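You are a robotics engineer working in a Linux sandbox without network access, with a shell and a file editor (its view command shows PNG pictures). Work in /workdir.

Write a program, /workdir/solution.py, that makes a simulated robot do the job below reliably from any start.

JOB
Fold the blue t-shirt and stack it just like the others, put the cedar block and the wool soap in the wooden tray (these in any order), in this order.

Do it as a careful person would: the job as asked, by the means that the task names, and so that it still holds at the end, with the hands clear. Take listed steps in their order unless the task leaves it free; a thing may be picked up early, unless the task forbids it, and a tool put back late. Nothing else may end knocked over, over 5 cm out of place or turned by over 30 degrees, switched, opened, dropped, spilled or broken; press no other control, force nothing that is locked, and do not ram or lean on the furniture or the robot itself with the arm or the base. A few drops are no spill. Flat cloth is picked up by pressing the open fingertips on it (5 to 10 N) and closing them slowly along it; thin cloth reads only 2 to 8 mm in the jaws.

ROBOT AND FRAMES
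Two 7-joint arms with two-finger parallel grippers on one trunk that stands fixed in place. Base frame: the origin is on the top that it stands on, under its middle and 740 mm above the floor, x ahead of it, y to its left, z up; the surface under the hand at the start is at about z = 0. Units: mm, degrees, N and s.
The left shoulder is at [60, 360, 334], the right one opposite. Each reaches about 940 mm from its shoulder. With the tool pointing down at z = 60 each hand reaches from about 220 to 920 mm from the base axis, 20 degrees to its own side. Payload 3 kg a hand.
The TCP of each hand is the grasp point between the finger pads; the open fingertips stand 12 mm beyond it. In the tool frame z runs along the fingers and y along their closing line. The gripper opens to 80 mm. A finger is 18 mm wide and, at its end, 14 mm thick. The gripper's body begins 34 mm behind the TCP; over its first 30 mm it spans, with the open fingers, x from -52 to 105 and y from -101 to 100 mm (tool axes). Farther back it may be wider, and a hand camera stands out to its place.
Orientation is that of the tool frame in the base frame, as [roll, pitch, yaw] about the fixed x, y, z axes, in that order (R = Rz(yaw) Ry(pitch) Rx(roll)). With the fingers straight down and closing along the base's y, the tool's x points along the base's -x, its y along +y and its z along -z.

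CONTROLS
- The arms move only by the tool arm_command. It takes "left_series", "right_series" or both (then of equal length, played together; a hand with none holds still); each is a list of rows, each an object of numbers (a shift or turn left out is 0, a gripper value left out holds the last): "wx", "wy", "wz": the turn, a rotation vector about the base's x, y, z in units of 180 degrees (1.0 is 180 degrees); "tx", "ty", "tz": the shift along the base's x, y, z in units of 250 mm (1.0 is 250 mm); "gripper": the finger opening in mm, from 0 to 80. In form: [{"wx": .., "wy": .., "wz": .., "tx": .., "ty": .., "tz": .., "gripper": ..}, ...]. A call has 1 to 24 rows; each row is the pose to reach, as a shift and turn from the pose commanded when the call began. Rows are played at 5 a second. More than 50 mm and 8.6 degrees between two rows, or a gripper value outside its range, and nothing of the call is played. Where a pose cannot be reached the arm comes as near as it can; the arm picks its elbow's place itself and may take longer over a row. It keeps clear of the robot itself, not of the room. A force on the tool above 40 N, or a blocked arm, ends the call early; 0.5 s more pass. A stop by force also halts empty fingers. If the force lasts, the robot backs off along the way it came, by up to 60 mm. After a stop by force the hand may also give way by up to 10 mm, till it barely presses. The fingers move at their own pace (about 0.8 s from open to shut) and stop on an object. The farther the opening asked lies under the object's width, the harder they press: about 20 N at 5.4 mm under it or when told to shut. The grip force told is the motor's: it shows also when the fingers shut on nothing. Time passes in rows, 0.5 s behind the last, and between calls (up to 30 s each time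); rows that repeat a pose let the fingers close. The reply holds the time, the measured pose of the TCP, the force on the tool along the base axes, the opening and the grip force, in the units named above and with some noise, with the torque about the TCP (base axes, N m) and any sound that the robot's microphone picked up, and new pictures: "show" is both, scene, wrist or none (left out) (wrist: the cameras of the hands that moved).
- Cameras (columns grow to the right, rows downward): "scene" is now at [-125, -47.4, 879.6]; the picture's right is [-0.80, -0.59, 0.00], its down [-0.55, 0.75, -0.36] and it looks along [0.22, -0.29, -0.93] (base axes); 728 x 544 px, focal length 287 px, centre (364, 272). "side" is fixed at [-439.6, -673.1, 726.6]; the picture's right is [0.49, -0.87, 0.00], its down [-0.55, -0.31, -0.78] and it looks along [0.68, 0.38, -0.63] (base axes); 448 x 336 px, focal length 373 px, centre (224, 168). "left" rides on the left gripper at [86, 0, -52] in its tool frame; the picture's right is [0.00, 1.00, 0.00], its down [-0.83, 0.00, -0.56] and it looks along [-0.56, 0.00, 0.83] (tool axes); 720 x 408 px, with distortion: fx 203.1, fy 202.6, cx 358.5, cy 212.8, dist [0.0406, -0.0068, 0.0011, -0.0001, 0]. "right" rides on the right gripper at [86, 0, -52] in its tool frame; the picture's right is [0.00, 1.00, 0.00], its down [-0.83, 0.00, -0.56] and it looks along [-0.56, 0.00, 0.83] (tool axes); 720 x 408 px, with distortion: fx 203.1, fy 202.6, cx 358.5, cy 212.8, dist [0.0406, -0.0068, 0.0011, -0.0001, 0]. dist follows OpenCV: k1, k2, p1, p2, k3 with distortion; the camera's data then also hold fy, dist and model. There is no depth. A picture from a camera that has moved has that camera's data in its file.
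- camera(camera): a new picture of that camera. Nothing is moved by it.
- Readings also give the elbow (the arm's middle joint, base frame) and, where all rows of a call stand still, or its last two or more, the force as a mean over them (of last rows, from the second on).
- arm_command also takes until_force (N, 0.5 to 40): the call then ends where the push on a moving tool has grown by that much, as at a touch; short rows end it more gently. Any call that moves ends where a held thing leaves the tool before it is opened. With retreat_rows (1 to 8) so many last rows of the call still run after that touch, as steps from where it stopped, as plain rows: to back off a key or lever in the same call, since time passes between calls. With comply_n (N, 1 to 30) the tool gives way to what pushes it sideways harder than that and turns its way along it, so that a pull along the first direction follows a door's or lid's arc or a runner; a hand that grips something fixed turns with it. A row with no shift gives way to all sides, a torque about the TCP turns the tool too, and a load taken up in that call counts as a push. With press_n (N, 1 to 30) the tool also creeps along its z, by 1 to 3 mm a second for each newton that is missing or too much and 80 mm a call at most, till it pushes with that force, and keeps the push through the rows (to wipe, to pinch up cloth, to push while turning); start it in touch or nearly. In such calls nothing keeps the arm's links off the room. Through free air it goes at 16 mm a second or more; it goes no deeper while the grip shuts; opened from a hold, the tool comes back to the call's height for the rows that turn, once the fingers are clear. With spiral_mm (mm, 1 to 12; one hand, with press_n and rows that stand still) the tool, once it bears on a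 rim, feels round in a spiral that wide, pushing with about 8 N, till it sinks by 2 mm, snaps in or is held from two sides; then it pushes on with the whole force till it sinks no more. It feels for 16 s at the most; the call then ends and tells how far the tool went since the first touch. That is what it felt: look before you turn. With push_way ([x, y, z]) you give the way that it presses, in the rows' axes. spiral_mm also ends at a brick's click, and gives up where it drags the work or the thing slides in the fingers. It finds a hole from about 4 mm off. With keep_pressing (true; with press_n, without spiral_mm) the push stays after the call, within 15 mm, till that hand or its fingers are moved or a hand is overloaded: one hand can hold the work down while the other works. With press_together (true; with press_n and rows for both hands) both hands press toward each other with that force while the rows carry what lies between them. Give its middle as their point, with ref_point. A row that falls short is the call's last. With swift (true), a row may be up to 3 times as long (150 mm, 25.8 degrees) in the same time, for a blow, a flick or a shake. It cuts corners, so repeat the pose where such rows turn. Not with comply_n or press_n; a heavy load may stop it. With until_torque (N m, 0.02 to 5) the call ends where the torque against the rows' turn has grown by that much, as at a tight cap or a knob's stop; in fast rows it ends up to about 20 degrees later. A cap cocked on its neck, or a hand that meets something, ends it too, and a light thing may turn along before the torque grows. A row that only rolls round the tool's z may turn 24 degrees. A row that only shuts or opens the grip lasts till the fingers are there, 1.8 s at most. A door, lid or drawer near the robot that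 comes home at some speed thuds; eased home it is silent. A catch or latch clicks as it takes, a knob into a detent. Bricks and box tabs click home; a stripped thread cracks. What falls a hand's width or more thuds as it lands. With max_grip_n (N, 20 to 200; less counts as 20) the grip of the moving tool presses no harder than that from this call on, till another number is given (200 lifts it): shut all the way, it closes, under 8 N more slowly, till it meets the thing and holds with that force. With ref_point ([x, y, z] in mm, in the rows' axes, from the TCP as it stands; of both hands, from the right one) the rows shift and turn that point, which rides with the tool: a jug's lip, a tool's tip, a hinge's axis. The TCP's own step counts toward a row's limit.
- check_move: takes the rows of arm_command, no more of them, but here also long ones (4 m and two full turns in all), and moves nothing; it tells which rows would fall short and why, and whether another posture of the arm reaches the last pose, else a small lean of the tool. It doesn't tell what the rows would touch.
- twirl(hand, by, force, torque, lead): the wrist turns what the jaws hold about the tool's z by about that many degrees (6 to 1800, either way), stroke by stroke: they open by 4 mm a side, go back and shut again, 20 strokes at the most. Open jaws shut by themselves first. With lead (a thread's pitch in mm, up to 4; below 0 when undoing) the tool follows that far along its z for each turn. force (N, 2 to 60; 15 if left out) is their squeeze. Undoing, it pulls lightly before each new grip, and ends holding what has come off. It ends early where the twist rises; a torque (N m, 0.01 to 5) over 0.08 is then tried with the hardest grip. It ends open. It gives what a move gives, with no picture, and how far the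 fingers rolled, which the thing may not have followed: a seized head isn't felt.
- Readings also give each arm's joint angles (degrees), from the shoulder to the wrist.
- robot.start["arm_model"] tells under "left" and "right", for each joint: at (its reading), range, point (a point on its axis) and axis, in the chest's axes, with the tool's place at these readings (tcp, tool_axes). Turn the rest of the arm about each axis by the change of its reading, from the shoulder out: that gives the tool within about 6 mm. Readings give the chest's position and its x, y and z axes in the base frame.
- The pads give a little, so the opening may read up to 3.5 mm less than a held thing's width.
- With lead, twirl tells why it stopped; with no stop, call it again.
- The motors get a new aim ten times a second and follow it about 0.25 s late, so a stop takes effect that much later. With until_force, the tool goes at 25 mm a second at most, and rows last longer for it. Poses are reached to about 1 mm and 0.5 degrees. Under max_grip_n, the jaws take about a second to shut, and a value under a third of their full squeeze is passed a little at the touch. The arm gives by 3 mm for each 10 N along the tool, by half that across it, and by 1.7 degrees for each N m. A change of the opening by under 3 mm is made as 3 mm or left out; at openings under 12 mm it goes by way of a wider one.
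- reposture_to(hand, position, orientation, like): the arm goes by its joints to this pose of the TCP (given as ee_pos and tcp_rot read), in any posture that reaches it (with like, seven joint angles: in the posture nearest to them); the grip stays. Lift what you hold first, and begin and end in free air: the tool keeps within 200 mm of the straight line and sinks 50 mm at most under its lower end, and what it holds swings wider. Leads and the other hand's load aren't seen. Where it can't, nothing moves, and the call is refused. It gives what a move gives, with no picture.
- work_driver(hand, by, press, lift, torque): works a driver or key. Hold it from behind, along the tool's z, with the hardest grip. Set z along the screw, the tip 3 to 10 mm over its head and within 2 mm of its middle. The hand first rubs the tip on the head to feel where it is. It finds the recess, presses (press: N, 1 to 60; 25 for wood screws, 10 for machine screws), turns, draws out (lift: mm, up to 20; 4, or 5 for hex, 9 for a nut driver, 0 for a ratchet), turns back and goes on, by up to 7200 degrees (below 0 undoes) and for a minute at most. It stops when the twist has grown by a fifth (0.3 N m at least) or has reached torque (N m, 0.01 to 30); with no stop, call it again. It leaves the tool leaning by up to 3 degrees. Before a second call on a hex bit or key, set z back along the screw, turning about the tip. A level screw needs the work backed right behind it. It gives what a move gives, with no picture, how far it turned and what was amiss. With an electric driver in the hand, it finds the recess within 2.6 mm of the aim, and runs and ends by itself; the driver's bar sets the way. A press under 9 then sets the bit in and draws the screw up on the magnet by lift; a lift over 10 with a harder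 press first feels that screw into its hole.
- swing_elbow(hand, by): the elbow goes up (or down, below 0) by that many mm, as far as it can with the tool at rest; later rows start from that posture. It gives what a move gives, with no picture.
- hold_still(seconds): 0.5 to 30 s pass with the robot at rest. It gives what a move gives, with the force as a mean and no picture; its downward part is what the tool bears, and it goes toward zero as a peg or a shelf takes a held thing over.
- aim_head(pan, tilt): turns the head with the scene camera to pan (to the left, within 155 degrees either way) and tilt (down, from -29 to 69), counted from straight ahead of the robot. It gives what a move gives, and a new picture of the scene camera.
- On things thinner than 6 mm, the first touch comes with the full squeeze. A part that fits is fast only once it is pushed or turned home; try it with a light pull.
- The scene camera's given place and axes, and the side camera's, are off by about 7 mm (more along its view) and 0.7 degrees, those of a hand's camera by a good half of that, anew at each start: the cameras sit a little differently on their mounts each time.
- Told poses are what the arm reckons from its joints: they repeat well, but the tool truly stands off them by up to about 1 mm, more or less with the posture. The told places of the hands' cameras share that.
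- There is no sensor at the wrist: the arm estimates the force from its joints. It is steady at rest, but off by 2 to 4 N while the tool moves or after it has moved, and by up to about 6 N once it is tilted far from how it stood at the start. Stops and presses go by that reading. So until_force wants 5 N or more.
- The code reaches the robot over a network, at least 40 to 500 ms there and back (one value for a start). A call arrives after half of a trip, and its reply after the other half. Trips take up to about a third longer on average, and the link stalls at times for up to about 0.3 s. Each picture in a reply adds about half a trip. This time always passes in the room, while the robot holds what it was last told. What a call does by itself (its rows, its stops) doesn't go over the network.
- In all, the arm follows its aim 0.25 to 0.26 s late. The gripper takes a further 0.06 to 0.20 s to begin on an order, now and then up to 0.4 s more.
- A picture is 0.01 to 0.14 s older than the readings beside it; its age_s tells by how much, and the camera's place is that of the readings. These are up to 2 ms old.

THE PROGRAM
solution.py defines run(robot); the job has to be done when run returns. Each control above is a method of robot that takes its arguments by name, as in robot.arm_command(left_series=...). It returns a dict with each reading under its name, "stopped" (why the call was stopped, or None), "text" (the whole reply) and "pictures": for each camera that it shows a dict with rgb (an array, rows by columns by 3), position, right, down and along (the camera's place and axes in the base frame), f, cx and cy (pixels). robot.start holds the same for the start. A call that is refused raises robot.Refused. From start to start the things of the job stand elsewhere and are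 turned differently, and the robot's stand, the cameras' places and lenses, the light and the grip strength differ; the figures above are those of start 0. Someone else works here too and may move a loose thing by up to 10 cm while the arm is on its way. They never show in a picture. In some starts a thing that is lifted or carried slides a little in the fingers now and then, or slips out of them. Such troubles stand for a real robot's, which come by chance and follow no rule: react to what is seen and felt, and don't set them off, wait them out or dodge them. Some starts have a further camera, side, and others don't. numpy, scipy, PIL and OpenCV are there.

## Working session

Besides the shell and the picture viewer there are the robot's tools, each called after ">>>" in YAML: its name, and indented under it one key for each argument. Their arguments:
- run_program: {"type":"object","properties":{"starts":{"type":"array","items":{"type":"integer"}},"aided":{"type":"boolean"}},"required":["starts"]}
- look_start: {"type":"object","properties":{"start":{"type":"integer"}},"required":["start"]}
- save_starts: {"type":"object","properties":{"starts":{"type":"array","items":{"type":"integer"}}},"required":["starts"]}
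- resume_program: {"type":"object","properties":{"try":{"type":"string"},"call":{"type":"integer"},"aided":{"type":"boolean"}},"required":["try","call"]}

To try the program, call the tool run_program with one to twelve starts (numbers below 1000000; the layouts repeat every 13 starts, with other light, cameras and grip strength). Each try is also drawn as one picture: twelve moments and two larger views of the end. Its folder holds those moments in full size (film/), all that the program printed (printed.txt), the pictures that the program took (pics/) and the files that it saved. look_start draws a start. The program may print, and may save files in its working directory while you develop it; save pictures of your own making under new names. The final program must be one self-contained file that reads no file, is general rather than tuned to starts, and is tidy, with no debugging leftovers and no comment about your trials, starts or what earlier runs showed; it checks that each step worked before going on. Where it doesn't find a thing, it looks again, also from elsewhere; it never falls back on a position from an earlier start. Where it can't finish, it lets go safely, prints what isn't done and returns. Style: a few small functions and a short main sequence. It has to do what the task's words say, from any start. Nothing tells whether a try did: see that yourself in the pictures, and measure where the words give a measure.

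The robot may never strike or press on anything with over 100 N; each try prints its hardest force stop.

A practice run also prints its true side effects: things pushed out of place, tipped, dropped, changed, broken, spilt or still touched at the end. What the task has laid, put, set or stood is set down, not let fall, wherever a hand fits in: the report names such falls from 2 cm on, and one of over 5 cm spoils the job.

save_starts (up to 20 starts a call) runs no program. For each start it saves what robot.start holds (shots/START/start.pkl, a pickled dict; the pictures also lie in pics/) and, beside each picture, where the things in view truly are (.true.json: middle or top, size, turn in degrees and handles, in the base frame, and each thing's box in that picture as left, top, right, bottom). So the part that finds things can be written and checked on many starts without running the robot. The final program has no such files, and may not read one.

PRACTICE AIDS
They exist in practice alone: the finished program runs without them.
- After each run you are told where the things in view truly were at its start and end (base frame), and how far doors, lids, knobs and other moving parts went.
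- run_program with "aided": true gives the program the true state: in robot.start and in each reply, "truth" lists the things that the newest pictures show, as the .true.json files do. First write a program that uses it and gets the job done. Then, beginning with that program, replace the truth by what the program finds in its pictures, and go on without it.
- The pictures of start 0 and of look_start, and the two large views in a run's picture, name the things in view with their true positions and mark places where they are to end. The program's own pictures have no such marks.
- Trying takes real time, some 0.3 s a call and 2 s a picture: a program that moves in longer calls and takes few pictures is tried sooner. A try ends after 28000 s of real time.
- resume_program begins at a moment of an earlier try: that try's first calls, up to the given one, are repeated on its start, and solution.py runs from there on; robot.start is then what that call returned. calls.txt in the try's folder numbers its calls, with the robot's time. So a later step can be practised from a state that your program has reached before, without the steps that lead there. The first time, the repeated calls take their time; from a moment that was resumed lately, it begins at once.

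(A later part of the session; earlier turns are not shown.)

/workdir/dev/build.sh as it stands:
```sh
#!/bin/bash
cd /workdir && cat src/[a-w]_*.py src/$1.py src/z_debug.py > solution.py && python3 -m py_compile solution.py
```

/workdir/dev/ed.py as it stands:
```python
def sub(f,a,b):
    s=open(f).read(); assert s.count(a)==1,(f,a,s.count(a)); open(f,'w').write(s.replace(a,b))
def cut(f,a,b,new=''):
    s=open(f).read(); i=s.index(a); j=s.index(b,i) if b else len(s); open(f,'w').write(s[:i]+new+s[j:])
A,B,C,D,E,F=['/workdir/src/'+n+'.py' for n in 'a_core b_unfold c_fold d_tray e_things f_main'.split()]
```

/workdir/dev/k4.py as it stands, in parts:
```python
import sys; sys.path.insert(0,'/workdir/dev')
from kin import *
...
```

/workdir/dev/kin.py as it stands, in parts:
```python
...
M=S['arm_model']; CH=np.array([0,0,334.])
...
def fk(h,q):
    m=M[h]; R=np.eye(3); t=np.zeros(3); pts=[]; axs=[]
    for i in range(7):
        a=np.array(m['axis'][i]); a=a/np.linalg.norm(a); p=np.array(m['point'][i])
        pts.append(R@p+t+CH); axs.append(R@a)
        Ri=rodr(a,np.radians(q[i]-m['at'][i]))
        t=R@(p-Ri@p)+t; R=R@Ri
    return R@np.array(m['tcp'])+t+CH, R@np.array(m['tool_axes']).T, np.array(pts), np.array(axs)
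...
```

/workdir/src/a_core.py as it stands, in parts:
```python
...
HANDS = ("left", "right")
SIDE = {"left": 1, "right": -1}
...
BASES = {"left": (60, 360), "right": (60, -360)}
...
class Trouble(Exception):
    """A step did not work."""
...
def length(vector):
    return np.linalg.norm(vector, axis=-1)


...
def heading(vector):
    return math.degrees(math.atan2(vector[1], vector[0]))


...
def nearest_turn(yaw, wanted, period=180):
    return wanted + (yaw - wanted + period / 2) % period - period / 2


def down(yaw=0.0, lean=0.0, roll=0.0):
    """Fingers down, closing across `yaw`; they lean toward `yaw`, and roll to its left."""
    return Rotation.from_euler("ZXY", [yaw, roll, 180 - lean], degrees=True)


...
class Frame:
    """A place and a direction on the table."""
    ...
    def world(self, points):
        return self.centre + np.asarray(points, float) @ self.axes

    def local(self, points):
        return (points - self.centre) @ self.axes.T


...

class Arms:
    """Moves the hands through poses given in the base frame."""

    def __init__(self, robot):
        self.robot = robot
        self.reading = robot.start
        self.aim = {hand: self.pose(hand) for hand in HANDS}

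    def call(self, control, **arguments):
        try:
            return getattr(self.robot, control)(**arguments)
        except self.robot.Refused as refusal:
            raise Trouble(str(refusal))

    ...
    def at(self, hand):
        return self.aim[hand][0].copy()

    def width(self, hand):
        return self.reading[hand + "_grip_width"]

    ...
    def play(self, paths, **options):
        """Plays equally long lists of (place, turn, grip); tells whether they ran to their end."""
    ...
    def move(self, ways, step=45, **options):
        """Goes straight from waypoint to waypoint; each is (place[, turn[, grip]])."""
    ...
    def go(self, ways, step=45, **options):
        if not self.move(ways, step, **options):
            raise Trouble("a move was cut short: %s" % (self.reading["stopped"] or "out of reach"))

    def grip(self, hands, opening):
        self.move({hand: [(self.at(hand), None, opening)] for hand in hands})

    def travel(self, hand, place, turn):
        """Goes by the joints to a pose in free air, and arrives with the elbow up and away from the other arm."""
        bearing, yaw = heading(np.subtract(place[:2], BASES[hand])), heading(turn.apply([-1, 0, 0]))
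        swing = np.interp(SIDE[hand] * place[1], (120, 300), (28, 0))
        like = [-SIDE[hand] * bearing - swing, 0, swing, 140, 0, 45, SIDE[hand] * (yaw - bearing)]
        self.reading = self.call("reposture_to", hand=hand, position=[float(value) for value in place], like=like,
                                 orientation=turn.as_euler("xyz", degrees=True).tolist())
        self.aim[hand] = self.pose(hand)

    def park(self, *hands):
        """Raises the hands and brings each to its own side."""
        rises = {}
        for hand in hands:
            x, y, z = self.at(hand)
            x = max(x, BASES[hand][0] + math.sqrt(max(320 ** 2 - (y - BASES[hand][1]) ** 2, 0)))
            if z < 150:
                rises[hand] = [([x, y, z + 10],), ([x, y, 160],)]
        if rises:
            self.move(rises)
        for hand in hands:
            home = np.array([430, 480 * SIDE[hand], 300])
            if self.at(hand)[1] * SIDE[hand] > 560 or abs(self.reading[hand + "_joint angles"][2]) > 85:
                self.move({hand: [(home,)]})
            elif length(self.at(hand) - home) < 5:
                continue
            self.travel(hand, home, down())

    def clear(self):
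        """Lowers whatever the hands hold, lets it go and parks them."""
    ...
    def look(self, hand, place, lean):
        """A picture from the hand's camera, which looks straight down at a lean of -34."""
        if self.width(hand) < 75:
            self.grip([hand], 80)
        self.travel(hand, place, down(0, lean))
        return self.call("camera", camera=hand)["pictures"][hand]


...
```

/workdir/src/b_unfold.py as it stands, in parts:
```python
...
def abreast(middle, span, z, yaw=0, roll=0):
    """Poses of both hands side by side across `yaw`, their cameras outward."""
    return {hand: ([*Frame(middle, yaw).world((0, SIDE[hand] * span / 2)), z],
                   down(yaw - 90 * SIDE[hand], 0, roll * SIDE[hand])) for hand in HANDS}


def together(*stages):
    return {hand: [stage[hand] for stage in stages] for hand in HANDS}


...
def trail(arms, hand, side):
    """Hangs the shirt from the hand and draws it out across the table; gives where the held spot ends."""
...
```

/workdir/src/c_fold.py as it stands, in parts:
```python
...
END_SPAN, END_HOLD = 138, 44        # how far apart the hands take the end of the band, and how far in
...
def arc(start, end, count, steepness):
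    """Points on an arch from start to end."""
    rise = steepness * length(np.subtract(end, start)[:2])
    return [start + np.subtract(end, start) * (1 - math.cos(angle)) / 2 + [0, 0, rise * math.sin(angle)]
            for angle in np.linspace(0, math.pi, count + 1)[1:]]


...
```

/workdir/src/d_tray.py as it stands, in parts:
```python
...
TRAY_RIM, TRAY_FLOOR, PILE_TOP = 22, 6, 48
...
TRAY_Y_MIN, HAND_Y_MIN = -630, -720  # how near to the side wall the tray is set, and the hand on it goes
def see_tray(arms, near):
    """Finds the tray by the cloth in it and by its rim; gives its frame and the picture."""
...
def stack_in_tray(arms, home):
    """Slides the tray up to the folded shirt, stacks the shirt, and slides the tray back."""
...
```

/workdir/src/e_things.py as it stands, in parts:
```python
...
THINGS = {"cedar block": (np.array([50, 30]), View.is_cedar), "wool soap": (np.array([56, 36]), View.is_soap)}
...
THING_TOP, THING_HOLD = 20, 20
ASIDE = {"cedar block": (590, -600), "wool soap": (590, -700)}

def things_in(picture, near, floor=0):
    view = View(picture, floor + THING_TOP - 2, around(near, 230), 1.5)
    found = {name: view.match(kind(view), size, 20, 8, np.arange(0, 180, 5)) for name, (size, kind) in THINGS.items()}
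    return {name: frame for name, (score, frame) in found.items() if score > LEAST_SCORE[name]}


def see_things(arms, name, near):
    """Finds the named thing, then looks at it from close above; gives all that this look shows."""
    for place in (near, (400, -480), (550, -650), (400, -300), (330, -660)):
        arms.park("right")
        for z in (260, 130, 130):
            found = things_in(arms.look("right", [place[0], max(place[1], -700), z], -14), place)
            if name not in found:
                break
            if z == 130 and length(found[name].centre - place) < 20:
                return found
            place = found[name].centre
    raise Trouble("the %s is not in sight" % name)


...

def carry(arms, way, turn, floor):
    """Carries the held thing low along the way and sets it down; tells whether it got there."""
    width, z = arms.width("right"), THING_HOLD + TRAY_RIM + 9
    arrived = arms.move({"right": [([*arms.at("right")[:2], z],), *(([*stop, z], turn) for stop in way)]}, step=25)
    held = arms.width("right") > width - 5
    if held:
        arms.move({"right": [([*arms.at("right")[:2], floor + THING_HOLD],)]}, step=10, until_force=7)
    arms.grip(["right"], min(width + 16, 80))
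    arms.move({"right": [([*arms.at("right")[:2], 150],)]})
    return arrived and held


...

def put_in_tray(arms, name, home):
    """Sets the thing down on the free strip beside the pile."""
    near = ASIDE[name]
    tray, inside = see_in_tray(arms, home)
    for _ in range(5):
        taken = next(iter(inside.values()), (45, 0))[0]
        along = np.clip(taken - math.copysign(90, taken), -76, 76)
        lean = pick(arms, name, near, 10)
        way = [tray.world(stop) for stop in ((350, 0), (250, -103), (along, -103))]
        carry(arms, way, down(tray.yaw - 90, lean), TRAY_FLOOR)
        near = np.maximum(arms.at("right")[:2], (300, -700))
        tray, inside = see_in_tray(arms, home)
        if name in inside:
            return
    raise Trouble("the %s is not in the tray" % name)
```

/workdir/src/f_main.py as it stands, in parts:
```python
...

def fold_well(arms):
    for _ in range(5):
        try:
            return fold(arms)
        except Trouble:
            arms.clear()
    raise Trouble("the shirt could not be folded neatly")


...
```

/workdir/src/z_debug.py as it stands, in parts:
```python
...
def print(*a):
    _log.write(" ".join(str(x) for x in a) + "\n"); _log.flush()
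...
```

```bash
cd /workdir && python3 - <<'E'
exec(open('dev/ed.py').read())
cut(A,"    def travel(self","    def park(",'''    def travel(self, hand, place, turn):
        """Goes by the joints to a pose in free air."""
        self.reading = self.call("reposture_to", hand=hand, position=[float(value) for value in place],
                                 orientation=turn.as_euler("xyz", degrees=True).tolist(),
                                 like=posture(hand, place, turn))
        self.aim[hand] = self.pose(hand)

''')
sub(A,"class Arms:\n",'''def posture(hand, place, turn):
    """Rough joint angles for a pose, with the elbow up and swung away from the other arm."""
    offset, side = np.subtract(place[:2], BASES[hand]), SIDE[hand]
    bearing, yaw = heading(offset), heading(turn.apply([-1, 0, 0]))
    swing = np.interp(side * place[1], (120, 300), (28, 0))
    shoulder = np.interp(length(offset), (280, 760), (-22, 52)) - (place[2] - 135) / 9
    elbow = np.interp(length(offset), (280, 520, 760), (172, 134, 69))
    return [float(angle) for angle in (-side * bearing - swing, shoulder, swing, elbow, -swing * shoulder / 45,
                                       180 - shoulder - elbow, side * (yaw - bearing))]


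class Arms:
''')
E
cat > src/x_kin.py <<'E'

TRACED = ""
def run(robot):
    arms = Arms(robot)
    arms.park("right", "left")
    def rows(*stages, step=45):
        for s in stages:
            if not arms.move(together(s), step=step): print("FAILED")
    def trav(s):
        for hand, pose in s.items(): arms.travel(hand, *pose)
    for near, a0, a1, b0, b1, yaw in (("left", (335, 244), (341, -1), (590, 179), (593, 79), 2), ("left", (327, 229), (345, 40), (555, 250), (565, 150), 7),
                                      ("left", (367, 246), (353, -20), (630, 166), (613, 40), -4), ("right", (308, -225), (332, 34), (589, -171), (599, -74), -4),
                                      ("right", (364, -243), (337, 21), (635, -124), (626, -39), 6)):
      with contextlib.suppress(Trouble):
        print("== side", near, a0, b0)
        far = HANDS[near == "left"]; s = SIDE[near]
        for h, p in ((near, a0), (far, b0)): arms.travel(h, [*p, 134], down(yaw))
        arms.go({near: [([*a0, 45],)], far: [([*b0, 45],)]})
        for h, p in ((near, a0), (far, b0)): pass
        paths = {h: [(q, down(yaw), None) for q in arc(np.array([*p, 45.]), [*e, 45], 14, 0.3)] for h, p, e in ((near, a0, a1), (far, b0, b1))}
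        if not arms.play(paths): print("FAILED")
        if not arms.move({h: [(arms.at(h) + [0, -30 * s, 0],), (arms.at(h) + [0, -30 * s, 115],)] for h in HANDS}): print("FAILED up")
      arms.park(far, near)
    for x, y, yaw in ((225, 40, -7), (225, -40, 7), (225, 40, 6)):
      with contextlib.suppress(Trouble):
        print("== half", x, y, yaw)
        f = Frame((x, y), yaw)
        trav(abreast((x, y), 138, 135, yaw))
        rows(abreast((x, y), 138, 34, yaw))
        for h in HANDS:
            arms.move({h: [(arms.at(h) + [28, 0, 0],)]}); arms.move({h: [(arms.at(h) - [28, 0, 0],)]})
        pts = arc(np.array([22., 0, 34]), [400, 0, 46], 18, 0.26)
        for k in range(0, 18, 9):
            st = [abreast(f.world(p[:2]), 138, p[2], yaw) for p in pts[k:k + 9]]
            if not arms.play({h: [(*s[h], None) for s in st] for h in HANDS}): print("FAILED")
      arms.park("right", "left")
    for x, y, yaw in ((250, 12, 7), (250, -12, -7), (270, 12, -6)):
      with contextlib.suppress(Trouble):
        print("== draw", x, y, yaw)
        pile = Frame((x, y), 0)
        trav(abreast((450, y), 138, 138, yaw))
        rows(abreast((450, y), 138, 34, yaw))
        arms.go(together(abreast((460, y), 138, 75, yaw), *[abreast(pile.world((u, 0)), END_SPAN, PILE_TOP + z, pile.yaw, roll)
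              for u, z, roll in ((120, 60, 0), (20, 60, -5), (-43, 45, -12), (-69, 26, -12))]), step=15)
        rows(abreast(pile.world((-99, 0)), END_SPAN, PILE_TOP + 26, 0, -12), abreast(pile.world((-99, 0)), END_SPAN, PILE_TOP + 60, 0, -12))
      arms.park("left", "right")
E
dev/build.sh x_kin
```

```text
(no output)
```

>>> resume_program:
  try: "020_start61"
  call: 109

```text
start 61: the program ran to its end; ended at 527 s after 102 calls; force stops 0; side effects: none; picture: runs/033_start61/film.png
truly, at the start (base frame, mm): blue tie-dyed t-shirt middle [172.0, -134.0, 32.0], its own corners (two of the hem, then the upper outer ends) [[251.0, -129.0, 1.0], [179.0, -139.0, 1.0], [123.0, -36.0, 1.0], [227.0, -211.0, 1.0]], the middle of its top edge [88.0, -112.0, 5.0], 21% lying open; cedar block middle [289.0, -445.0, 10.0], turned -101.0 degrees; market tray top [107.0, -632.0, 6.0], turned -90.0 degrees; wool soap middle [377.0, -483.0, 10.0], turned -63.0 degrees; folded teal t-shirt middle [103.0, -596.0, 37.0], turned -90.0 degrees; folded purple t-shirt middle [111.0, -595.0, 16.0], turned -91.0 degrees
truly, at the end (base frame, mm): blue tie-dyed t-shirt middle [425.0, 5.0, 8.0], its own corners (two of the hem, then the upper outer ends) [[635.0, 17.0, 7.0], [623.0, -44.0, 7.0], [306.0, 42.0, 29.0], [336.0, -33.0, 14.0]], the middle of its top edge [227.0, 12.0, 2.0], 52% lying open; cedar block middle [289.0, -445.0, 10.0], turned -101.0 degrees; market tray top [107.0, -632.0, 6.0], turned -90.0 degrees; wool soap middle [377.0, -483.0, 10.0], turned -63.0 degrees; folded teal t-shirt middle [103.0, -596.0, 37.0], turned -90.0 degrees; folded purple t-shirt middle [111.0, -595.0, 16.0], turned -91.0 degrees
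```

```bash
cd /workdir; grep -v "^$" runs/033_start61/log.txt | cut -c1-170
```

```text
== side left (335, 244) (590, 179)
    #1 286 reposture_to  l [335, 244, 134] w80.2 f[-1, 1, 1] q[2,-19,27,174,20,25,12]
    #2 290 reposture_to  r [590, 180, 134] w25.8 f[0, 0, 0] q[29,54,25,70,-23,61,54]
    #3 292   l [335, 244, 45] w80.2 f[-2, 0, 0] q[3,9,9,169,-38,2,52] r [590, 178, 46] w25.8 f[0, 1, 0] q[31,62,22,68,-24,54,54]
    #4 296   l [341, 0, 45] w80.2 f[-1, 1, 2] q[12,26,33,142,-41,21,84] r [593, 79, 46] w25.8 f[0, 1, -1] q[20,50,23,91,-26,44,52]
    #5 297   l [341, -31, 161] w80.2 f[-2, 0, 0] q[-3,10,56,141,-14,34,66] r [593, 48, 160] w25.8 f[1, 2, -1] q[14,36,27,98,-20,51,48]
    #6 300 reposture_to  r [430, -480, 300] w25.8 f[1, 2, 0] q[-20,-26,2,150,1,56,-19]
    #7 303 reposture_to  l [430, 481, 300] w80.2 f[0, -1, 2] q[-20,-26,2,150,1,56,-19]
== side left (327, 229) (555, 250)
    #8 305 reposture_to  l [327, 229, 134] w80.2 f[-1, 1, 0] q[3,-20,31,174,24,25,18]
    #9 309 reposture_to  r [554, 250, 133] w25.8 f[1, 0, 0] q[38,62,24,54,-23,68,52]
    #10 311   l [327, 228, 45] w80.2 f[-1, 1, 2] q[0,9,13,169,-46,3,66] r [556, 250, 46] w25.8 f[0, 1, 1] q[39,71,24,50,-26,63,53]
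    #11 315   l [339, 93, 96] w80.2 f[-1, 2, 2] q[66,4,-22,158,5,18,47] r [564, 168, 70] w25.8 f[0, 2, -1] q[28,55,25,79,-26,51,52]
    SHORT want [[345, 40, 45], [565, 150, 45]] [[66, 4, -22, 158, 5, 18, 47], [28, 55, 25, 79, -26, 51, 52]]
FAILED
    #12 319   l [340, 64, 162] w80.2 f[-2, 1, 0] q[-13,-11,62,154,19,32,40] r [564, 139, 147] w25.8 f[0, 2, -1] q[21,44,30,87,-25,55,52]
    SHORT want [[339, 63, 212], [564, 138, 185]] [[-13, -11, 62, 154, 19, 32, 40], [21, 44, 30, 87, -25, 55, 52]]
FAILED up
    #13 320   r [564, 138, 159] w25.8 f[0, 1, -1] q[20,43,31,87,-24,56,51]
    #14 323 reposture_to  r [429, -480, 300] w25.8 f[0, 1, -1] q[-19,-26,1,150,1,56,-18]
    #15 326 reposture_to  l [430, 480, 301] w80.2 f[-1, 0, 0] q[-20,-26,2,150,1,56,-19]
== side left (367, 246) (630, 166)
    #16 328 reposture_to  l [367, 246, 134] w80.2 f[-2, 1, 1] q[13,-13,8,169,4,23,14]
    #17 332 reposture_to  r [630, 166, 134] w25.8 f[0, 0, -1] q[26,60,29,60,-28,66,57]
    #18 333   l [368, 246, 45] w80.2 f[-2, 2, 2] q[14,10,3,166,-10,3,24] r [630, 166, 46] w25.8 f[0, 0, 0] q[28,68,26,58,-28,60,57]
    #19 336   l [353, -20, 46] w80.2 f[-1, 1, 2] q[33,24,16,139,-20,19,62] r [613, 40, 45] w25.8 f[1, 1, 0] q[12,51,27,93,-31,44,58]
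    #20 338   l [353, -51, 160] w80.2 f[0, 1, 0] q[29,10,25,136,-6,35,55] r [612, 9, 160] w25.8 f[-1, 0, -1] q[4,37,34,99,-25,52,53]
    #21 341 reposture_to  r [430, -480, 300] w25.8 f[0, 1, 0] q[-18,-26,0,150,0,56,-18]
    #22 344 reposture_to  l [430, 481, 300] w80.2 f[0, 1, 2] q[-20,-26,1,150,1,56,-19]
== side right (308, -225) (589, -171)
    #23 346 reposture_to  r [307, -225, 134] w25.8 f[2, 1, 0] q[-14,-31,58,174,51,35,0]
    #24 350 reposture_to  l [589, -171, 134] w80.2 f[-1, 2, 2] q[28,53,26,72,-23,60,52]
    #25 352   l [588, -172, 46] w80.2 f[-2, 2, 0] q[29,61,23,70,-25,54,53] r [308, -225, 45] w25.8 f[0, 1, 0] ODD [-53,-41,109,165,92,39,-27]
    #26 355   l [599, -74, 45] w80.2 f[-2, 0, 0] q[19,50,23,91,-26,44,49] r [333, 34, 45] w25.8 f[-1, 1, 0] ODD [-55,-52,117,133,74,47,12]
    #27 357   l [599, -43, 160] w80.2 f[-1, 1, 1] q[12,36,29,98,-21,51,46] r [333, 64, 160] w25.8 f[0, 0, -2] ODD [-44,-42,101,132,55,54,24]
    #28 360 reposture_to  l [430, 480, 300] w80.2 f[0, 0, 1] q[-19,-26,1,150,1,56,-19]
    #29 364   r [431, -480, 300] w25.8 f[0, 1, 0] q[-56,-32,37,149,22,59,-31]
    #30 367 reposture_to  r [430, -480, 300] w25.8 f[0, 1, 0] q[-20,-26,2,150,1,56,-19]
== side right (364, -243) (635, -124)
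    #31 369 reposture_to  r [364, -243, 134] w25.8 f[1, 0, 0] q[14,-13,9,170,4,24,12]
    #32 372 reposture_to  l [635, -124, 133] w80.2 f[-1, 0, 1] q[23,53,26,71,-24,61,57]
    #33 374   l [635, -123, 46] w80.2 f[-2, 1, 1] q[25,61,23,69,-25,54,57] r [364, -242, 46] w25.8 f[0, 1, 1] q[15,10,3,167,-12,3,24]
    #34 377   l [626, -39, 46] w80.2 f[-2, 1, 2] q[15,51,24,90,-26,44,56] r [337, 21, 45] w25.8 f[0, 1, 0] q[32,24,18,141,-22,18,64]
    #35 380   l [626, -9, 161] w80.2 f[-1, 0, 1] q[8,37,29,97,-22,52,52] r [337, 50, 160] w25.8 f[-1, 1, -1] q[27,8,28,138,-6,34,54]
    #36 383 reposture_to  l [430, 480, 300] w80.2 f[-1, 0, 1] q[-20,-26,2,150,1,56,-18]
    #37 386 reposture_to  r [430, -481, 300] w25.8 f[1, 1, -1] q[-20,-26,1,150,1,56,-19]
== half 225 40 -7
    #38 389 reposture_to  l [233, 108, 135] w80.2 f[-1, 1, 0] q[38,-18,22,173,16,25,-52]
    #39 391 reposture_to  r [217, -29, 135] w25.8 f[0, 0, 0] q[39,-8,28,162,8,25,-24]
    #40 394   l [234, 109, 34] w80.2 f[-2, 1, 3] q[46,12,0,168,-35,0,-16] r [216, -28, 34] w25.8 f[-1, -1, 0] q[46,16,11,158,-29,7,3]
    #41 395   l [262, 109, 34] w80.2 f[-2, 0, 1] q[37,13,5,165,-34,2,-22]
    #42 396   l [234, 108, 34] w80.2 f[-1, 0, 1] q[46,12,0,168,-36,0,-16]
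    #43 397   r [244, -29, 34] w25.8 f[-1, 2, 1] q[42,17,13,156,-28,8,-2]
    #44 398   r [216, -28, 35] w25.8 f[1, 1, 0] q[46,16,12,158,-29,7,3]
    #45 401   l [443, 83, 139] w80.2 f[-2, 1, 0] q[10,8,26,143,-7,30,-57] r [426, -54, 139] w25.8 f[-1, 0, 0] q[17,8,22,142,-6,31,-39]
    #46 403   l [631, 60, 46] w80.2 f[-2, 1, 0] q[12,42,16,104,-18,36,-58] r [613, -77, 47] w25.8 f[0, 1, 0] q[14,39,13,110,-14,34,-47]
    #47 405   l [631, 60, 160] w80.2 f[-1, 1, 1] q[9,30,20,105,-13,47,-61] r [613, -77, 160] w25.8 f[0, 1, -1] q[12,26,16,111,-10,45,-49]
    #48 408 reposture_to  r [431, -480, 299] w25.8 f[1, 0, 0] q[-19,-26,1,150,0,56,-18]
    #49 411 reposture_to  l [430, 480, 299] w80.2 f[-1, 0, 0] q[-19,-26,1,150,0,56,-18]
== half 225 -40 7
    #50 414 reposture_to  l [217, 29, 135] w80.2 f[-1, 0, 1] q[40,-7,26,162,8,24,-24]
    #51 417 reposture_to  r [233, -108, 135] w25.8 f[1, 2, 0] q[38,-18,22,173,16,24,-52]
    #52 418   l [216, 28, 34] w80.2 f[-1, 1, 1] q[47,16,11,158,-28,6,2] r [234, -108, 34] w25.8 f[-1, 2, 1] q[47,12,-1,168,-33,0,-18]
    #53 419   l [244, 28, 34] w80.2 f[-3, 0, 0] q[43,17,12,156,-27,8,-2]
    #54 420   l [217, 29, 34] w80.2 f[-1, 0, 1] q[48,16,10,158,-28,6,2]
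    #55 422   r [262, -109, 34] w25.8 f[-2, 2, -2] q[39,13,4,166,-32,2,-23]
    #56 422   r [234, -108, 34] w25.8 f[0, 1, 0] q[48,12,-1,168,-33,0,-17]
    #57 426   l [425, 54, 138] w80.2 f[-2, 0, 0] q[19,8,21,142,-6,30,-39] r [443, -82, 138] w25.8 f[-1, 1, -1] q[12,8,23,143,-6,30,-57]
    #58 429   l [613, 77, 46] w80.2 f[-2, 1, 1] q[15,38,12,110,-14,33,-47] r [630, -61, 46] w25.8 f[1, 1, 0] q[14,42,14,104,-16,36,-59]
    #59 432   l [614, 76, 160] w80.2 f[-1, 1, 2] q[10,26,18,111,-11,45,-49] r [630, -60, 160] w25.8 f[0, 1, -1] q[11,30,18,105,-12,47,-62]
    #60 434 reposture_to  r [430, -480, 300] w25.8 f[1, 2, -1] q[-19,-26,1,150,1,56,-18]
    #61 437 reposture_to  l [430, 480, 300] w80.2 f[-1, 0, 1] q[-19,-26,1,150,1,56,-18]
== half 225 40 6
    #62 440 reposture_to  l [218, 109, 134] w80.2 f[-1, 2, 0] q[35,-20,31,174,24,26,-42]
    #63 442 reposture_to  r [232, -28, 135] w25.8 f[0, 1, -1] q[36,-6,29,161,7,25,-38]
    #64 444   l [218, 108, 34] w80.2 f[-2, 0, 2] q[37,13,6,166,-57,2,16] r [232, -29, 34] w25.8 f[0, 2, 0] q[46,17,11,158,-26,7,-14]
    #65 446   l [246, 108, 34] w80.2 f[-1, 0, 1] q[29,14,11,165,-51,3,7]
    #66 447   l [218, 109, 35] w80.2 f[-1, 1, 1] q[37,13,6,166,-57,2,16]
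    #67 448   r [261, -29, 34] w25.8 f[-2, 1, 0] q[41,18,12,155,-24,8,-19]
    #68 449   r [233, -29, 34] w25.8 f[1, 1, -1] q[46,17,10,158,-26,6,-14]
    #69 451   l [428, 132, 139] w80.2 f[-2, 1, 0] q[-6,3,37,150,-3,28,-50] r [442, -7, 139] w25.8 f[-1, 1, -1] q[22,14,20,133,-8,34,-47]
    #70 454   l [616, 151, 46] w80.2 f[-1, 1, 1] q[-3,38,23,115,-26,32,-46] r [630, 13, 46] w25.8 f[0, 1, -1] q[21,47,14,94,-15,41,-54]
    #71 456   l [615, 150, 160] w80.2 f[-1, 0, 1] q[-8,24,30,117,-17,43,-52] r [630, 12, 161] w25.8 f[0, 0, -2] q[19,35,16,96,-12,51,-56]
    #72 459 reposture_to  r [430, -480, 301] w25.8 f[1, 2, 0] q[-18,-26,0,150,0,56,-18]
    #73 462 reposture_to  l [430, 480, 299] w80.2 f[0, 1, 1] q[-20,-26,2,150,1,55,-18]
== draw 250 12 7
    #74 464 reposture_to  l [442, 80, 138] w80.2 f[-1, 1, 1] q[10,8,26,143,-8,30,-41]
    #75 467 reposture_to  r [459, -57, 138] w25.8 f[0, 2, -1] q[12,12,24,137,-10,32,-53]
    #76 468   l [441, 80, 34] w80.2 f[-1, 2, 1] q[19,25,14,140,-21,17,-32] r [458, -56, 34] w25.8 f[0, 2, 0] q[20,28,15,135,-20,20,-45]
    #77 474   l [190, 81, 80] w80.2 f[0, 1, 1] q[26,-1,39,167,32,22,-55] r [190, -57, 80] w25.8 f[1, 1, 0] q[28,2,38,164,28,22,-50]
    #78 475   l [181, 81, 74] w80.2 f[-1, 1, 2] q[27,1,40,167,33,20,-54] r [181, -57, 74] w25.8 f[1, 2, 0] q[29,4,39,164,28,20,-49]
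    #79 476   l [151, 81, 74] w80.2 f[-1, 0, 1] q[31,-1,44,169,40,19,-54] r [151, -57, 74] w25.8 f[0, 2, 0] q[32,2,42,166,34,18,-49]
    #80 477   l [151, 80, 108] w80.2 f[-2, 0, 0] q[32,-12,43,170,43,30,-55] r [151, -57, 108] w25.8 f[0, 3, -2] q[32,-9,43,166,39,29,-51]
    #81 479   l [217, 81, 160] w80.2 f[0, 1, 0] q[25,-20,36,164,32,44,-57] r [162, -57, 160] w25.8 f[0, 1, -2] q[33,-22,39,165,38,43,-51]
    #82 481 reposture_to  l [430, 480, 300] w80.2 f[-2, 0, 1] q[-20,-26,2,150,1,56,-19]
    #83 484 reposture_to  r [430, -480, 300] w25.8 f[-1, 2, 0] q[-20,-26,2,150,1,56,-19]
== draw 250 -12 -7
    #84 487 reposture_to  l [458, 56, 137] w80.2 f[0, 1, 1] q[14,12,23,137,-9,32,-54]
    #85 489 reposture_to  r [442, -80, 138] w25.8 f[0, 0, -1] q[9,8,27,142,-8,30,-41]
    #86 490   l [459, 57, 34] w80.2 f[-1, 0, 1] q[19,28,15,135,-20,20,-45] r [442, -81, 34] w25.8 f[0, 1, 1] q[18,25,14,140,-21,16,-32]
    #87 496   l [190, 57, 81] w80.2 f[-1, 0, 1] q[28,2,38,164,26,22,-49] r [190, -81, 80] w25.8 f[1, 1, 0] q[27,-1,39,167,33,22,-55]
    #88 497   l [181, 58, 75] w80.2 f[-1, 1, 1] q[29,3,39,164,27,20,-48] r [181, -81, 74] w25.8 f[0, 2, 0] q[28,1,40,168,34,20,-55]
    #89 498   l [151, 58, 74] w80.2 f[0, 1, 1] q[32,2,42,166,33,18,-48] r [151, -82, 74] w25.8 f[1, 1, -1] q[31,-1,44,169,41,19,-55]
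    #90 499   l [151, 58, 109] w80.2 f[-1, 0, 1] q[33,-9,43,167,38,29,-50] r [150, -81, 108] w25.8 f[0, 1, -2] q[33,-13,43,170,44,30,-55]
    #91 501   l [163, 58, 160] w80.2 f[-1, 1, 1] q[34,-22,39,165,37,43,-50] r [217, -81, 160] w25.8 f[0, 2, -1] q[25,-20,36,164,33,43,-58]
    #92 503 reposture_to  l [430, 480, 300] w80.2 f[-1, 0, 1] q[-21,-26,3,150,2,56,-19]
    #93 506 reposture_to  r [430, -480, 300] w25.8 f[0, 2, 0] q[-20,-26,2,150,1,56,-18]
== draw 270 12 -6
    #94 508 reposture_to  l [458, 80, 138] w80.2 f[0, 1, 1] q[9,10,26,140,-9,31,-54]
    #95 510 reposture_to  r [443, -57, 138] w25.8 f[0, 1, 0] q[10,11,27,140,-9,32,-39]
    #96 512   l [456, 81, 34] w80.2 f[0, 1, 1] q[17,26,14,138,-21,18,-46] r [443, -56, 34] w25.8 f[-1, 1, 0] q[20,27,16,137,-22,19,-30]
    #97 518   l [201, 82, 74] w80.2 f[-1, 0, 1] q[26,2,38,166,30,20,-56] r [201, -57, 74] w25.8 f[0, 1, 0] q[22,5,42,163,22,20,-47]
    #98 519   l [171, 81, 74] w80.2 f[-1, 0, 0] q[29,0,41,168,37,19,-56] r [172, -56, 75] w25.8 f[0, 1, -1] q[24,3,45,165,28,19,-47]
    #99 520   l [170, 81, 108] w80.2 f[-1, 0, 1] q[30,-11,41,169,41,30,-57] r [171, -56, 108] w25.8 f[0, 0, -2] q[25,-8,47,165,36,29,-52]
    #100 522   l [216, 82, 160] w80.2 f[-2, 1, 1] q[26,-20,35,165,33,43,-58] r [171, -56, 160] w25.8 f[0, 2, -2] q[28,-22,43,164,39,43,-53]
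    #101 524 reposture_to  l [430, 480, 300] w80.2 f[0, 0, 1] q[-20,-26,2,150,1,56,-19]
    #102 527 reposture_to  r [430, -480, 300] w25.8 f[-1, 2, -1] q[-20,-26,2,150,1,56,-19]
```

```bash
cd /workdir && cat > dev/k5.py <<'E'
import sys; sys.path.insert(0,'/workdir/dev')
from kin import *
from scipy.optimize import least_squares
rng=np.array(M['right']['range'])
def dn(yaw,lean,roll=0): return Rot.from_euler("ZXY",[yaw,roll,180-lean],degrees=True)
def solve(p,R,q0):
    def f(q):
        P,Rc,_,_=fk('right',q)
        return np.r_[(P-p),3*np.degrees(Rot.from_matrix(R.as_matrix()@Rc.T).as_rotvec()),0.01*q[2]]
    r=least_squares(f,np.clip(q0,rng[:,0]+2,rng[:,1]-2),bounds=(rng[:,0]+1,rng[:,1]-1))
    return r.x,np.linalg.norm(r.fun[:6])
for r in (150,180,210,240,270):
  for z in (20,130):
    for dy in (0,45,80):
      out=[]
      for lean in (0,-15,-30,-45):
        b=-25; p=np.array([60+r*np.cos(np.radians(b)),-360+r*np.sin(np.radians(b)),z])
        q,e=min((solve(p,dn(b+dy,lean),[b-s,10,s,168,0,0,b]) for s in (0,30,-30)),key=lambda t:round(t[1]))
        out.append('%-36s'%(str(np.round(q).astype(int).tolist()).replace(' ','') if e<1 else 'x%.0f'%e))
      print(r,z,dy,*out)
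E
python3 dev/k5.py; for d in runs/0{24,32}_*; do echo $d $(grep -m1 "< things_in" $d/log.txt | sed 's/axes=[^>]*>//g'); done; grep -n "truly" -r runs/032_start73/*.txt | head -3 | cut -c1-200; ls runs/032_start73
```

```text
150 20 0 [-12,16,-3,167,163,3,-152]           x16                                  [49,22,-53,173,50,35,-33]            [-25,16,0,166,0,43,0]               
150 20 45 [-38,16,3,166,-163,3,108]            [13,27,-32,159,-156,-11,118]         [-90,23,58,173,-71,45,22]            [-10,15,0,168,-32,42,3]             
150 20 80 [-38,16,3,167,-163,3,73]             [11,15,-39,173,-116,6,33]            x14                                  [0,15,0,172,-62,41,9]               
150 130 0 x69                                  x33                                  [32,-86,-88,173,-65,105,52]          [-25,-13,0,170,0,68,0]              
150 130 45 x69                                  x39                                  x7                                   [31,-21,-42,173,-32,72,0]           
150 130 80 x69                                  x54                                  x32                                  x5                                  
180 20 0 [-13,17,0,163,155,0,-143]            [68,31,-61,173,82,35,-52]            [-25,10,0,172,0,28,0]                [-25,17,0,161,0,46,0]               
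180 20 45 [-37,17,0,163,-154,0,97]             x3                                   [-21,10,0,172,-43,28,3]              [-11,17,0,164,-32,44,0]             
180 20 80 [-37,17,0,163,-154,0,62]             [-27,10,-7,173,-102,14,14]           [-45,11,26,173,-81,34,8]             [-3,15,0,169,-62,43,5]              
180 130 0 x51                                  x15                                  [22,-35,-60,173,-32,65,25]           [-25,-8,0,165,0,68,0]               
180 130 45 x51                                  x22                                  [46,-57,-74,173,-61,88,15]           [-7,-12,0,169,-21,66,-11]           
180 130 80 x51                                  x38                                  x18                                  [69,-57,-79,173,-70,103,5]          
210 20 0 [-6,17,0,163,130,0,-111]             [23,13,-32,173,47,15,-32]            [-25,12,0,167,0,31,0]                [-25,19,0,156,0,49,0]               
210 20 45 [-44,17,0,163,-130,0,66]             [-34,10,0,172,-63,14,10]             [-20,12,0,168,-40,30,0]              [-12,18,0,160,-31,47,-2]            
210 20 80 [-44,17,0,163,-130,0,31]             [-34,11,0,170,-94,15,5]              [-18,11,0,170,-74,30,2]              [-5,16,0,165,-61,44,2]              
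210 130 0 x33                                  [32,-79,-84,173,-71,90,49]           [-25,-16,0,170,0,56,0]               [-25,-4,0,160,0,69,0]               
210 130 45 x33                                  x5                                   [-10,-19,-5,173,-22,54,-16]          [-9,-7,0,164,-22,66,-12]            
210 130 80 x33                                  x21                                  x4                                   [14,-16,-15,173,-45,62,-18]         
240 20 0 [-54,21,43,173,59,-17,-46]           [-25,11,0,171,0,13,0]                [-25,14,0,162,0,34,0]                [-25,21,0,151,0,53,0]               
240 20 45 [4,21,-43,173,-59,-17,1]             [-31,11,0,169,-53,15,2]              [-20,13,0,164,-37,32,-4]             [-13,20,0,155,-30,50,-4]            
240 20 80 [4,21,-43,173,-59,-17,-34]           [-32,12,0,167,-85,15,-2]             [-18,12,0,166,-71,30,-3]             [-7,18,0,161,-60,46,-2]             
240 130 0 x15                                  [-65,-29,51,173,32,47,-22]           [-25,-11,0,164,0,57,0]               [-25,0,0,154,0,71,0]                
240 130 45 x15                                  [28,-37,-61,173,-54,56,-1]           [-15,-14,0,168,-21,53,-18]           [-10,-3,0,159,-23,67,-13]           
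240 130 80 x15                                  x5                                   [29,-26,-45,173,-57,58,-21]          [-2,-11,0,169,-44,59,-21]           
270 20 0 [-33,15,16,173,28,-9,-21]            [-25,12,0,166,0,16,0]                [-25,16,0,157,0,37,0]                [-25,24,0,146,0,56,0]               
270 20 45 [-17,15,-16,173,-28,-9,-24]          [-29,13,0,166,-45,16,-5]             [-20,15,0,159,-34,35,-6]             [-13,22,0,150,-30,52,-6]            
270 20 80 [-17,15,-16,173,-28,-9,-59]          [-31,13,0,164,-77,15,-9]             [-19,14,0,162,-67,31,-7]             [-8,19,0,157,-60,47,-5]             
270 130 0 [-79,-54,78,173,73,55,-46]           [-25,-16,0,169,0,41,0]               [-25,-6,0,159,0,57,0]                [-25,4,0,149,0,72,0]                
270 130 45 [29,-54,-78,173,-73,55,1]            [-22,-17,0,172,-16,38,-28]           [-16,-9,0,163,-22,53,-19]            [-11,1,0,154,-24,68,-14]            
270 130 80 [29,-54,-78,173,-73,55,-34]          [16,-25,-45,173,-53,42,-35]          [-13,-15,0,170,-41,45,-33]           [-5,-7,0,164,-45,59,-23]            
runs/024_start64 < things_in {cedar block:Frame<centre=[297, -439] yaw=120 ,wool soap:Frame<centre=[378, -440] yaw=80 }
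runs/024_start65 < things_in {cedar block:Frame<centre=[314, -480] yaw=65 ,wool soap:Frame<centre=[372, -486] yaw=100 }
runs/024_start66 < things_in {cedar block:Frame<centre=[304, -475] yaw=70 ,wool soap:Frame<centre=[399, -484] yaw=85 }
runs/024_start67 < things_in {cedar block:Frame<centre=[312, -457] yaw=85 ,wool soap:Frame<centre=[366, -464] yaw=80 }
runs/024_start68 < things_in {cedar block:Frame<centre=[290, -463] yaw=85 ,wool soap:Frame<centre=[363, -463] yaw=75 }
runs/024_start69 < things_in {cedar block:Frame<centre=[284, -445] yaw=90 ,wool soap:Frame<centre=[366, -484] yaw=110 }
runs/032_start70
runs/032_start71 < things_in {cedar block:Frame<centre=[303, -468] yaw=95 ,wool soap:Frame<centre=[368, -444] yaw=75 }
runs/032_start72 < things_in {cedar block:Frame<centre=[310, -460] yaw=95 ,wool soap:Frame<centre=[376, -481] yaw=85 }
runs/032_start73 < things_in {cedar block:Frame<centre=[303, -462] yaw=90 ,wool soap:Frame<centre=[360, -448] yaw=85 }
runs/032_start74 < things_in {cedar block:Frame<centre=[288, -440] yaw=80 ,wool soap:Frame<centre=[378, -478] yaw=115 }
runs/032_start75
runs/032_start76
runs/032_start77 < things_in {cedar block:Frame<centre=[296, -438] yaw=120 ,wool soap:Frame<centre=[378, -439] yaw=80 }
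calls.txt
film
film.png
log.txt
look01.pkl
look02.pkl
look03.pkl
look04.pkl
look05.pkl
look06.pkl
look07.pkl
look08.pkl
look09.pkl
look10.pkl
look11.pkl
look12.pkl
look13.pkl
look14.pkl
look15.pkl
look16.pkl
look17.pkl
look18.pkl
look19.pkl
look20.pkl
look21.pkl
look22.pkl
look23.pkl
look24.pkl
look25.pkl
look26.pkl
look27.pkl
look28.pkl
look29.pkl
look30.pkl
look31.pkl
look32.pkl
pics
printed.txt
solution.py
```

```bash
cd /workdir && grep -A32 -m1 "> set_aside" runs/032_start73/log.txt | sed 's/axes=[^>]*>//g' | cut -c1-210; cat runs/032_start73/printed.txt | head; grep -l -i "someone\|moved" runs/*/printed.txt runs/*/calls.txt 2>/dev/null | head
```

```text
> set_aside  cedar block 
> pick  cedar block (380,-470) 
    #361 810   r [430, -480, 300] w79.8 f[1, 4, -1] q[-18,-26,0,150,0,56,-18]
    #362 811 reposture_to  r [379, -470, 260] w79.8 f[3, 3, -1] q[-18,-24,2,152,-4,65,-15]
LOOK 30 #363 [([[624, 25, 10], [622, -38, 12], [533, 17, 10], [564, -42, 11]], [653, -19, 2], 39.0)]
> things_in pic (380,-470) 
< things_in {cedar block:Frame<centre=[303, -462] yaw=90 ,wool soap:Frame<centre=[360, -448] yaw=85 }
    #364 813 reposture_to  r [303, -461, 130] w79.8 f[2, 2, 0] q[4,-19,-29,171,-22,42,-4]
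LOOK 31 #365 [([[624, 25, 10], [622, -38, 12], [533, 17, 10], [564, -42, 11]], [653, -19, 2], 39.0)]
> things_in pic [303, -462] 
< things_in {cedar block:Frame<centre=[300, -460] yaw=95 ,wool soap:Frame<centre=[356, -447] yaw=85 }
    #366 815   r [299, -461, 100] w75.8 f[2, 2, 0] q[6,-10,-29,170,-22,38,-8]
    #367 819   r [299, -460, 20] w75.8 f[2, 2, 0] q[6,13,-23,167,-6,18,-17]
    #368 821   r [299, -460, 20] w0.0 f[2, 2, 1] q[6,13,-23,167,-6,18,-17]
    #369 822   r [299, -460, 20] w75.7 f[2, 2, 1] q[6,13,-23,167,-6,18,-17]
    #370 824   r [298, -461, 130] w75.7 f[1, 3, 1] q[8,-19,-32,169,-25,46,-6]
    #371 825   r [363, -461, 160] w75.7 f[4, 2, 0] q[13,-13,-30,158,-16,52,-8]
    #372 827 reposture_to  r [430, -480, 300] w75.7 f[3, 1, 0] q[-17,-26,-1,150,0,56,-18]
    #373 828 reposture_to  r [299, -460, 260] w75.7 f[2, 2, 0] q[-19,-41,0,165,-5,69,-17]
LOOK 32 #374 [([[624, 25, 10], [622, -38, 12], [533, 17, 10], [564, -42, 11]], [653, -19, 2], 39.0)]
> things_in pic [300, -460] 
< things_in {cedar block:Frame<centre=[236, -425] yaw=105 ,wool soap:Frame<centre=[358, -446] yaw=85 }
    #375 reposture_to REFUSED it found no way there; nothing moved
< TROUBLE pick it found no way there; nothing moved
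< TROUBLE set_aside it found no way there; nothing moved
Not done, because it found no way there; nothing moved: fold and stack the blue t-shirt; put the cedar block in the tray; put the wool soap in the tray.
    #376 830   l [431, 479, 300] w80.0 f[-1, 2, 0] q[-17,-26,-1,150,0,56,-17] r [299, -460, 260] w79.7 f[2, 2, 0] q[-19,-41,0,165,-5,69,-17]
    #377 831 reposture_to  r [430, -480, 300] w79.7 f[3, 2, 0] q[-16,-26,-2,150,-1,56,-17]
runs/005_start9/printed.txt
runs/006_start2/printed.txt
runs/006_start5/printed.txt
runs/006_start9/printed.txt
```

```bash
cd /workdir && python3 - <<'E'
exec(open('dev/ed.py').read())
sub(E,'ASIDE = {"cedar block": (590, -600), "wool soap": (590, -700)}','ASIDE = {"cedar block": (545, -550), "wool soap": (545, -670)}')
cut(E,"def see_things(","def carry(",'''def lean_at(spot, least):
    """The nearer to its base the right hand works, the more it has to lean."""
    return np.interp(length(np.subtract(spot, BASES["right"])), (170, 320), (-40, -least))


def see_things(arms, name, near):
    """Finds the named thing, then looks at it from close above; gives all that this look shows."""
    for place in (near, (400, -480), (550, -650), (400, -300), (330, -660)):
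        arms.park("right")
        for z in (260, 130, 130):
            lean = lean_at(place, 14)
            x = min(place[0] - z * math.tan(math.radians(lean + 14)), 600)
            found = things_in(arms.look("right", [x, max(place[1], -700), z], lean), place)
            if name not in found:
                break
            if z == 130 and length(found[name].centre - place) < 20:
                return found
            place = found[name].centre
    raise Trouble("the %s is not in sight" % name)


def ends_are_free(thing, size, others):
    """Whether neither the other thing nor the arm's base keeps the fingers from the thing's ends."""
    tips = thing.world([(size[0] / 2 + 18, 0), (-size[0] / 2 - 18, 0)])
    base = np.abs(thing.local(BASES["right"]))
    return (length(base) > 245 or base[1] > base[0]) and not any(
        (np.abs(frame.local(tips)) < THINGS[name][0] / 2 + 14).all(axis=1).any() for name, frame in others.items())


def pick(arms, name, near, least_lean=7):
    """Takes the thing by its ends, else by its sides; gives the hand's lean."""
    for _ in range(3):
        found = see_things(arms, name, near)
        thing, size = found.pop(name), THINGS[name][0]
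        axis = 0 if ends_are_free(thing, size, found) else 1
        near, lean, opening = thing.centre, lean_at(thing.centre, least_lean), min(size[axis] + 26, 80)
        turn = down(nearest_turn(thing.yaw + 90 - 90 * axis, -20), lean)
        hold = np.array([*near, THING_HOLD])
        above = hold - turn.apply([0, 0, 95])
        arms.go({"right": [(above + [0, 0, 20], turn, opening), (above,)]})
        if arms.move({"right": [(hold,)]}, step=12, until_force=10):
            arms.grip(["right"], 0)
            if abs(arms.width("right") - size[axis] + 1) < 6:
                return lean
        arms.grip(["right"], opening)
        arms.move({"right": [(above,)]})
    raise Trouble("the %s could not be taken" % name)


''')
cut(F,"def fold_well","def run(",'''def persist(tries, step, arms, *arguments):
    """Repeats a step till it works."""
    for _ in range(tries - 1):
        try:
            return step(arms, *arguments)
        except Trouble:
            arms.clear()
    return step(arms, *arguments)


def fold_and_stack(arms):
    """Gives the place where the tray then stands."""
    persist(6, fold, arms)
    for name in reversed(THINGS):
        persist(2, set_aside, arms, name)
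    x, y = see_tray(arms, (150, -620))[0].centre
    home = np.array([x, y + np.clip(TRAY_Y_MIN - y, -15, 36)])
    for _ in range(3):
        if stack_in_tray(arms, home):
            return home
        arms.park("right")
        trail(arms, "left", 1)
        persist(6, fold, arms)
    raise Trouble("the shirt does not lie squarely on the pile")


''')
sub(F,"            put_in_tray(arms, name, home)\n","            persist(2, put_in_tray, arms, name, home)\n")
E
sed 's/axes=[^>]*>//g' runs/032_start76/log.txt | grep -v "^    #.*reposture" | cut -c1-200 | awk '/fold_side/{f=1} f' | grep -v "^    #" | head -80
```

```text
> fold_side  Shirt<centre=[431, -7] printed=[] print_area=0> Layout<shirt=Shirt<centre=[431, -7] printed=[] print_area=0> frame=Frame<centre=[642, -12] yaw=-1.22  length=421> left 
> scoop  {left:([343, 204],R,[0, 1]),right:([623, 118],R,[0, 1])} 
LOOK 10 #112 [([[636, 21, 14], [631, -168, 20], [322, -243, 8], [325, -42, 15]], [224, -19, 3], 30.0)]
> fold_side  Shirt<centre=[435, -44] printed=[] print_area=0> Layout<shirt=Shirt<centre=[431, -7] printed=[] print_area=0> frame=Frame<centre=[642, -12] yaw=-1.22  length=421> right 
> scoop  {right:([343, -216],R,[0, -1]),left:([617, -140],R,[0, -1])} 
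    SHORT want [[348, 18, 24], [619, -69, 24]] [[22, 11, 25, 149, -12, 22, 59], [37, 51, 2, 86, -2, 44, 39]]
< TROUBLE fold_side a fold was cut short
< TROUBLE fold a fold was cut short
> fold  
LOOK 11 #127 [([[638, 20, 14], [631, -34, 12], [331, 31, 16], [326, -44, 14]], [224, -21, 3], 34.0)]
> drag_out  left [632, 65] 32.1 1 
> pinch  {left:([632, 65],R)} 
> trail  left 1 
< trail ([420, 300])
< drag_out ([420, 300])
LOOK 12 #139 [([[417, 264, 24], [425, 68, 42], [381, -124, 16], [338, 39, 1]], [436, -68, 5], 46.0)]
> spread  ([324, -100],[400, 298]) 482 330 
> pinch  {left:((400,298),R),right:((324,-100),R)} 
< spread ([620, 224],[620, -224])
LOOK 13 #154 [([[635, 175, 18], [470, 62, 2], [657, -234, 7], [362, 39, 5]], [502, -181, 2], 48.0)]
  layout Frame<centre=[644, -10] yaw=9.47  len 267 widths [440, 401, 355, 315, 257, 237] print 0.0 sleeves [-259, 115] [-136, -172]
> fold_fit Shirt<centre=[541, -21] printed=[] print_area=0> ([620, 224],[620, -224]) 
< fold_fit (0.727,arr,[[160, 50], [-148, 393]])
> spread  ([385, 46],[548, -184]) 462 330 
> pinch  {left:((385,46.1),R),right:((548,-184),R)} 
> trail  right -1 
< trail ([420, -300])
< spread ([420, -300])
LOOK 14 #169 [([[396, 80, 13], [432, 38, 2], [432, -212, 5], [518, -84, 10]], [435, -308, 8], 55.0)]
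> drag_out  left [413, 90] 43.4 1 
> pinch  {left:([413, 90],R)} 
> trail  left 1 
< trail ([420, 300])
< drag_out ([420, 300])
LOOK 15 #181 [([[398, 281, 14], [416, 151, 2], [397, -49, 6], [432, 0, 1]], [388, -133, 4], 59.0)]
> spread  ([392, -111],[401, 297]) 482 330 
> pinch  {left:((401,297),R),right:((392,-111),R)} 
< spread ([620, 227],[620, -227])
LOOK 16 #196 [([[589, 158, 9], [435, 107, 5], [478, -126, 5], [511, -103, 1]], [620, -265, 25], 39.0)]
  layout Frame<centre=[636, -46] yaw=-25.9  len 269 widths [322, 425, 400, 363, 300, 182] print 5960.0 sleeves [-135, 221] [-136, -146]
> fold_fit Shirt<centre=[544, -16] print_area=5960> ([620, 227],[620, -227]) 
< fold_fit (0.779,arr,[[0, 0], [0, 432]])
> drag_out  right [624, -230] -63.3 -1 
> pinch  {right:([624, -230],R)} 
> trail  right -1 
< trail ([420, -300])
< drag_out ([420, -300])
LOOK 17 #207 [([[434, -379, 2], [378, -298, 2], [402, -508, 66], [423, -462, 67]], [430, -464, 308], 311.0)]
> drag_out  right [357, -645] -176 -1 
> pinch  {right:([357, -645],R)} 
> trail  right -1 
< trail ([420, -300])
< drag_out ([420, -300])
LOOK 18 #219 [([[433, -313, 2], [373, -238, 2], [360, -485, 14], [388, -509, 1]], [427, -478, 58], 89.0)]
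> drag_out  right [429, -585] -82.3 -1 
> pinch  {right:([429, -585],R)} 
< TROUBLE pinch the fingers shut on nothing
< TROUBLE drag_out the fingers shut on nothing
LOOK 19 #230 [([[433, -313, 2], [373, -238, 2], [360, -485, 14], [388, -509, 1]], [428, -478, 57], 88.0)]
> drag_out  right [413, -578] -108 -1 
> pinch  {right:([413, -578],R)} 
< TROUBLE pinch the fingers shut on nothing
< TROUBLE drag_out the fingers shut on nothing
LOOK 20 #241 [([[433, -313, 2], [373, -238, 2], [360, -485, 14], [388, -509, 1]], [429, -478, 56], 83.0)]
> drag_out  right [409, -575] -108 -1 
> pinch  {right:([409, -575],R)} 
< TROUBLE pinch the fingers shut on nothing
< TROUBLE drag_out the fingers shut on nothing
LOOK 21 #252 [([[433, -313, 2], [373, -238, 2], [360, -485, 14], [388, -509, 1]], [429, -478, 57], 82.0)]
> drag_out  right [451, -566] -53.7 -1 
> pinch  {right:([451, -566],R)} 
< TROUBLE pinch the fingers shut on nothing
< TROUBLE drag_out the fingers shut on nothing
LOOK 22 #263 [([[433, -313, 2], [373, -238, 2], [360, -485, 14], [381, -510, 1]], [426, -482, 54], 79.0)]
> drag_out  right [444, -568] -55.9 -1 
> pinch  {right:([444, -568],R)} 
> trail  right -1 
< trail ([420, -300])
< drag_out ([420, -300])
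LOOK 23 #274 [([[408, 10, 10], [345, 140, 6], [341, 20, 8], [438, -221, 14]], [385, -162, 13], 54.0)]
```

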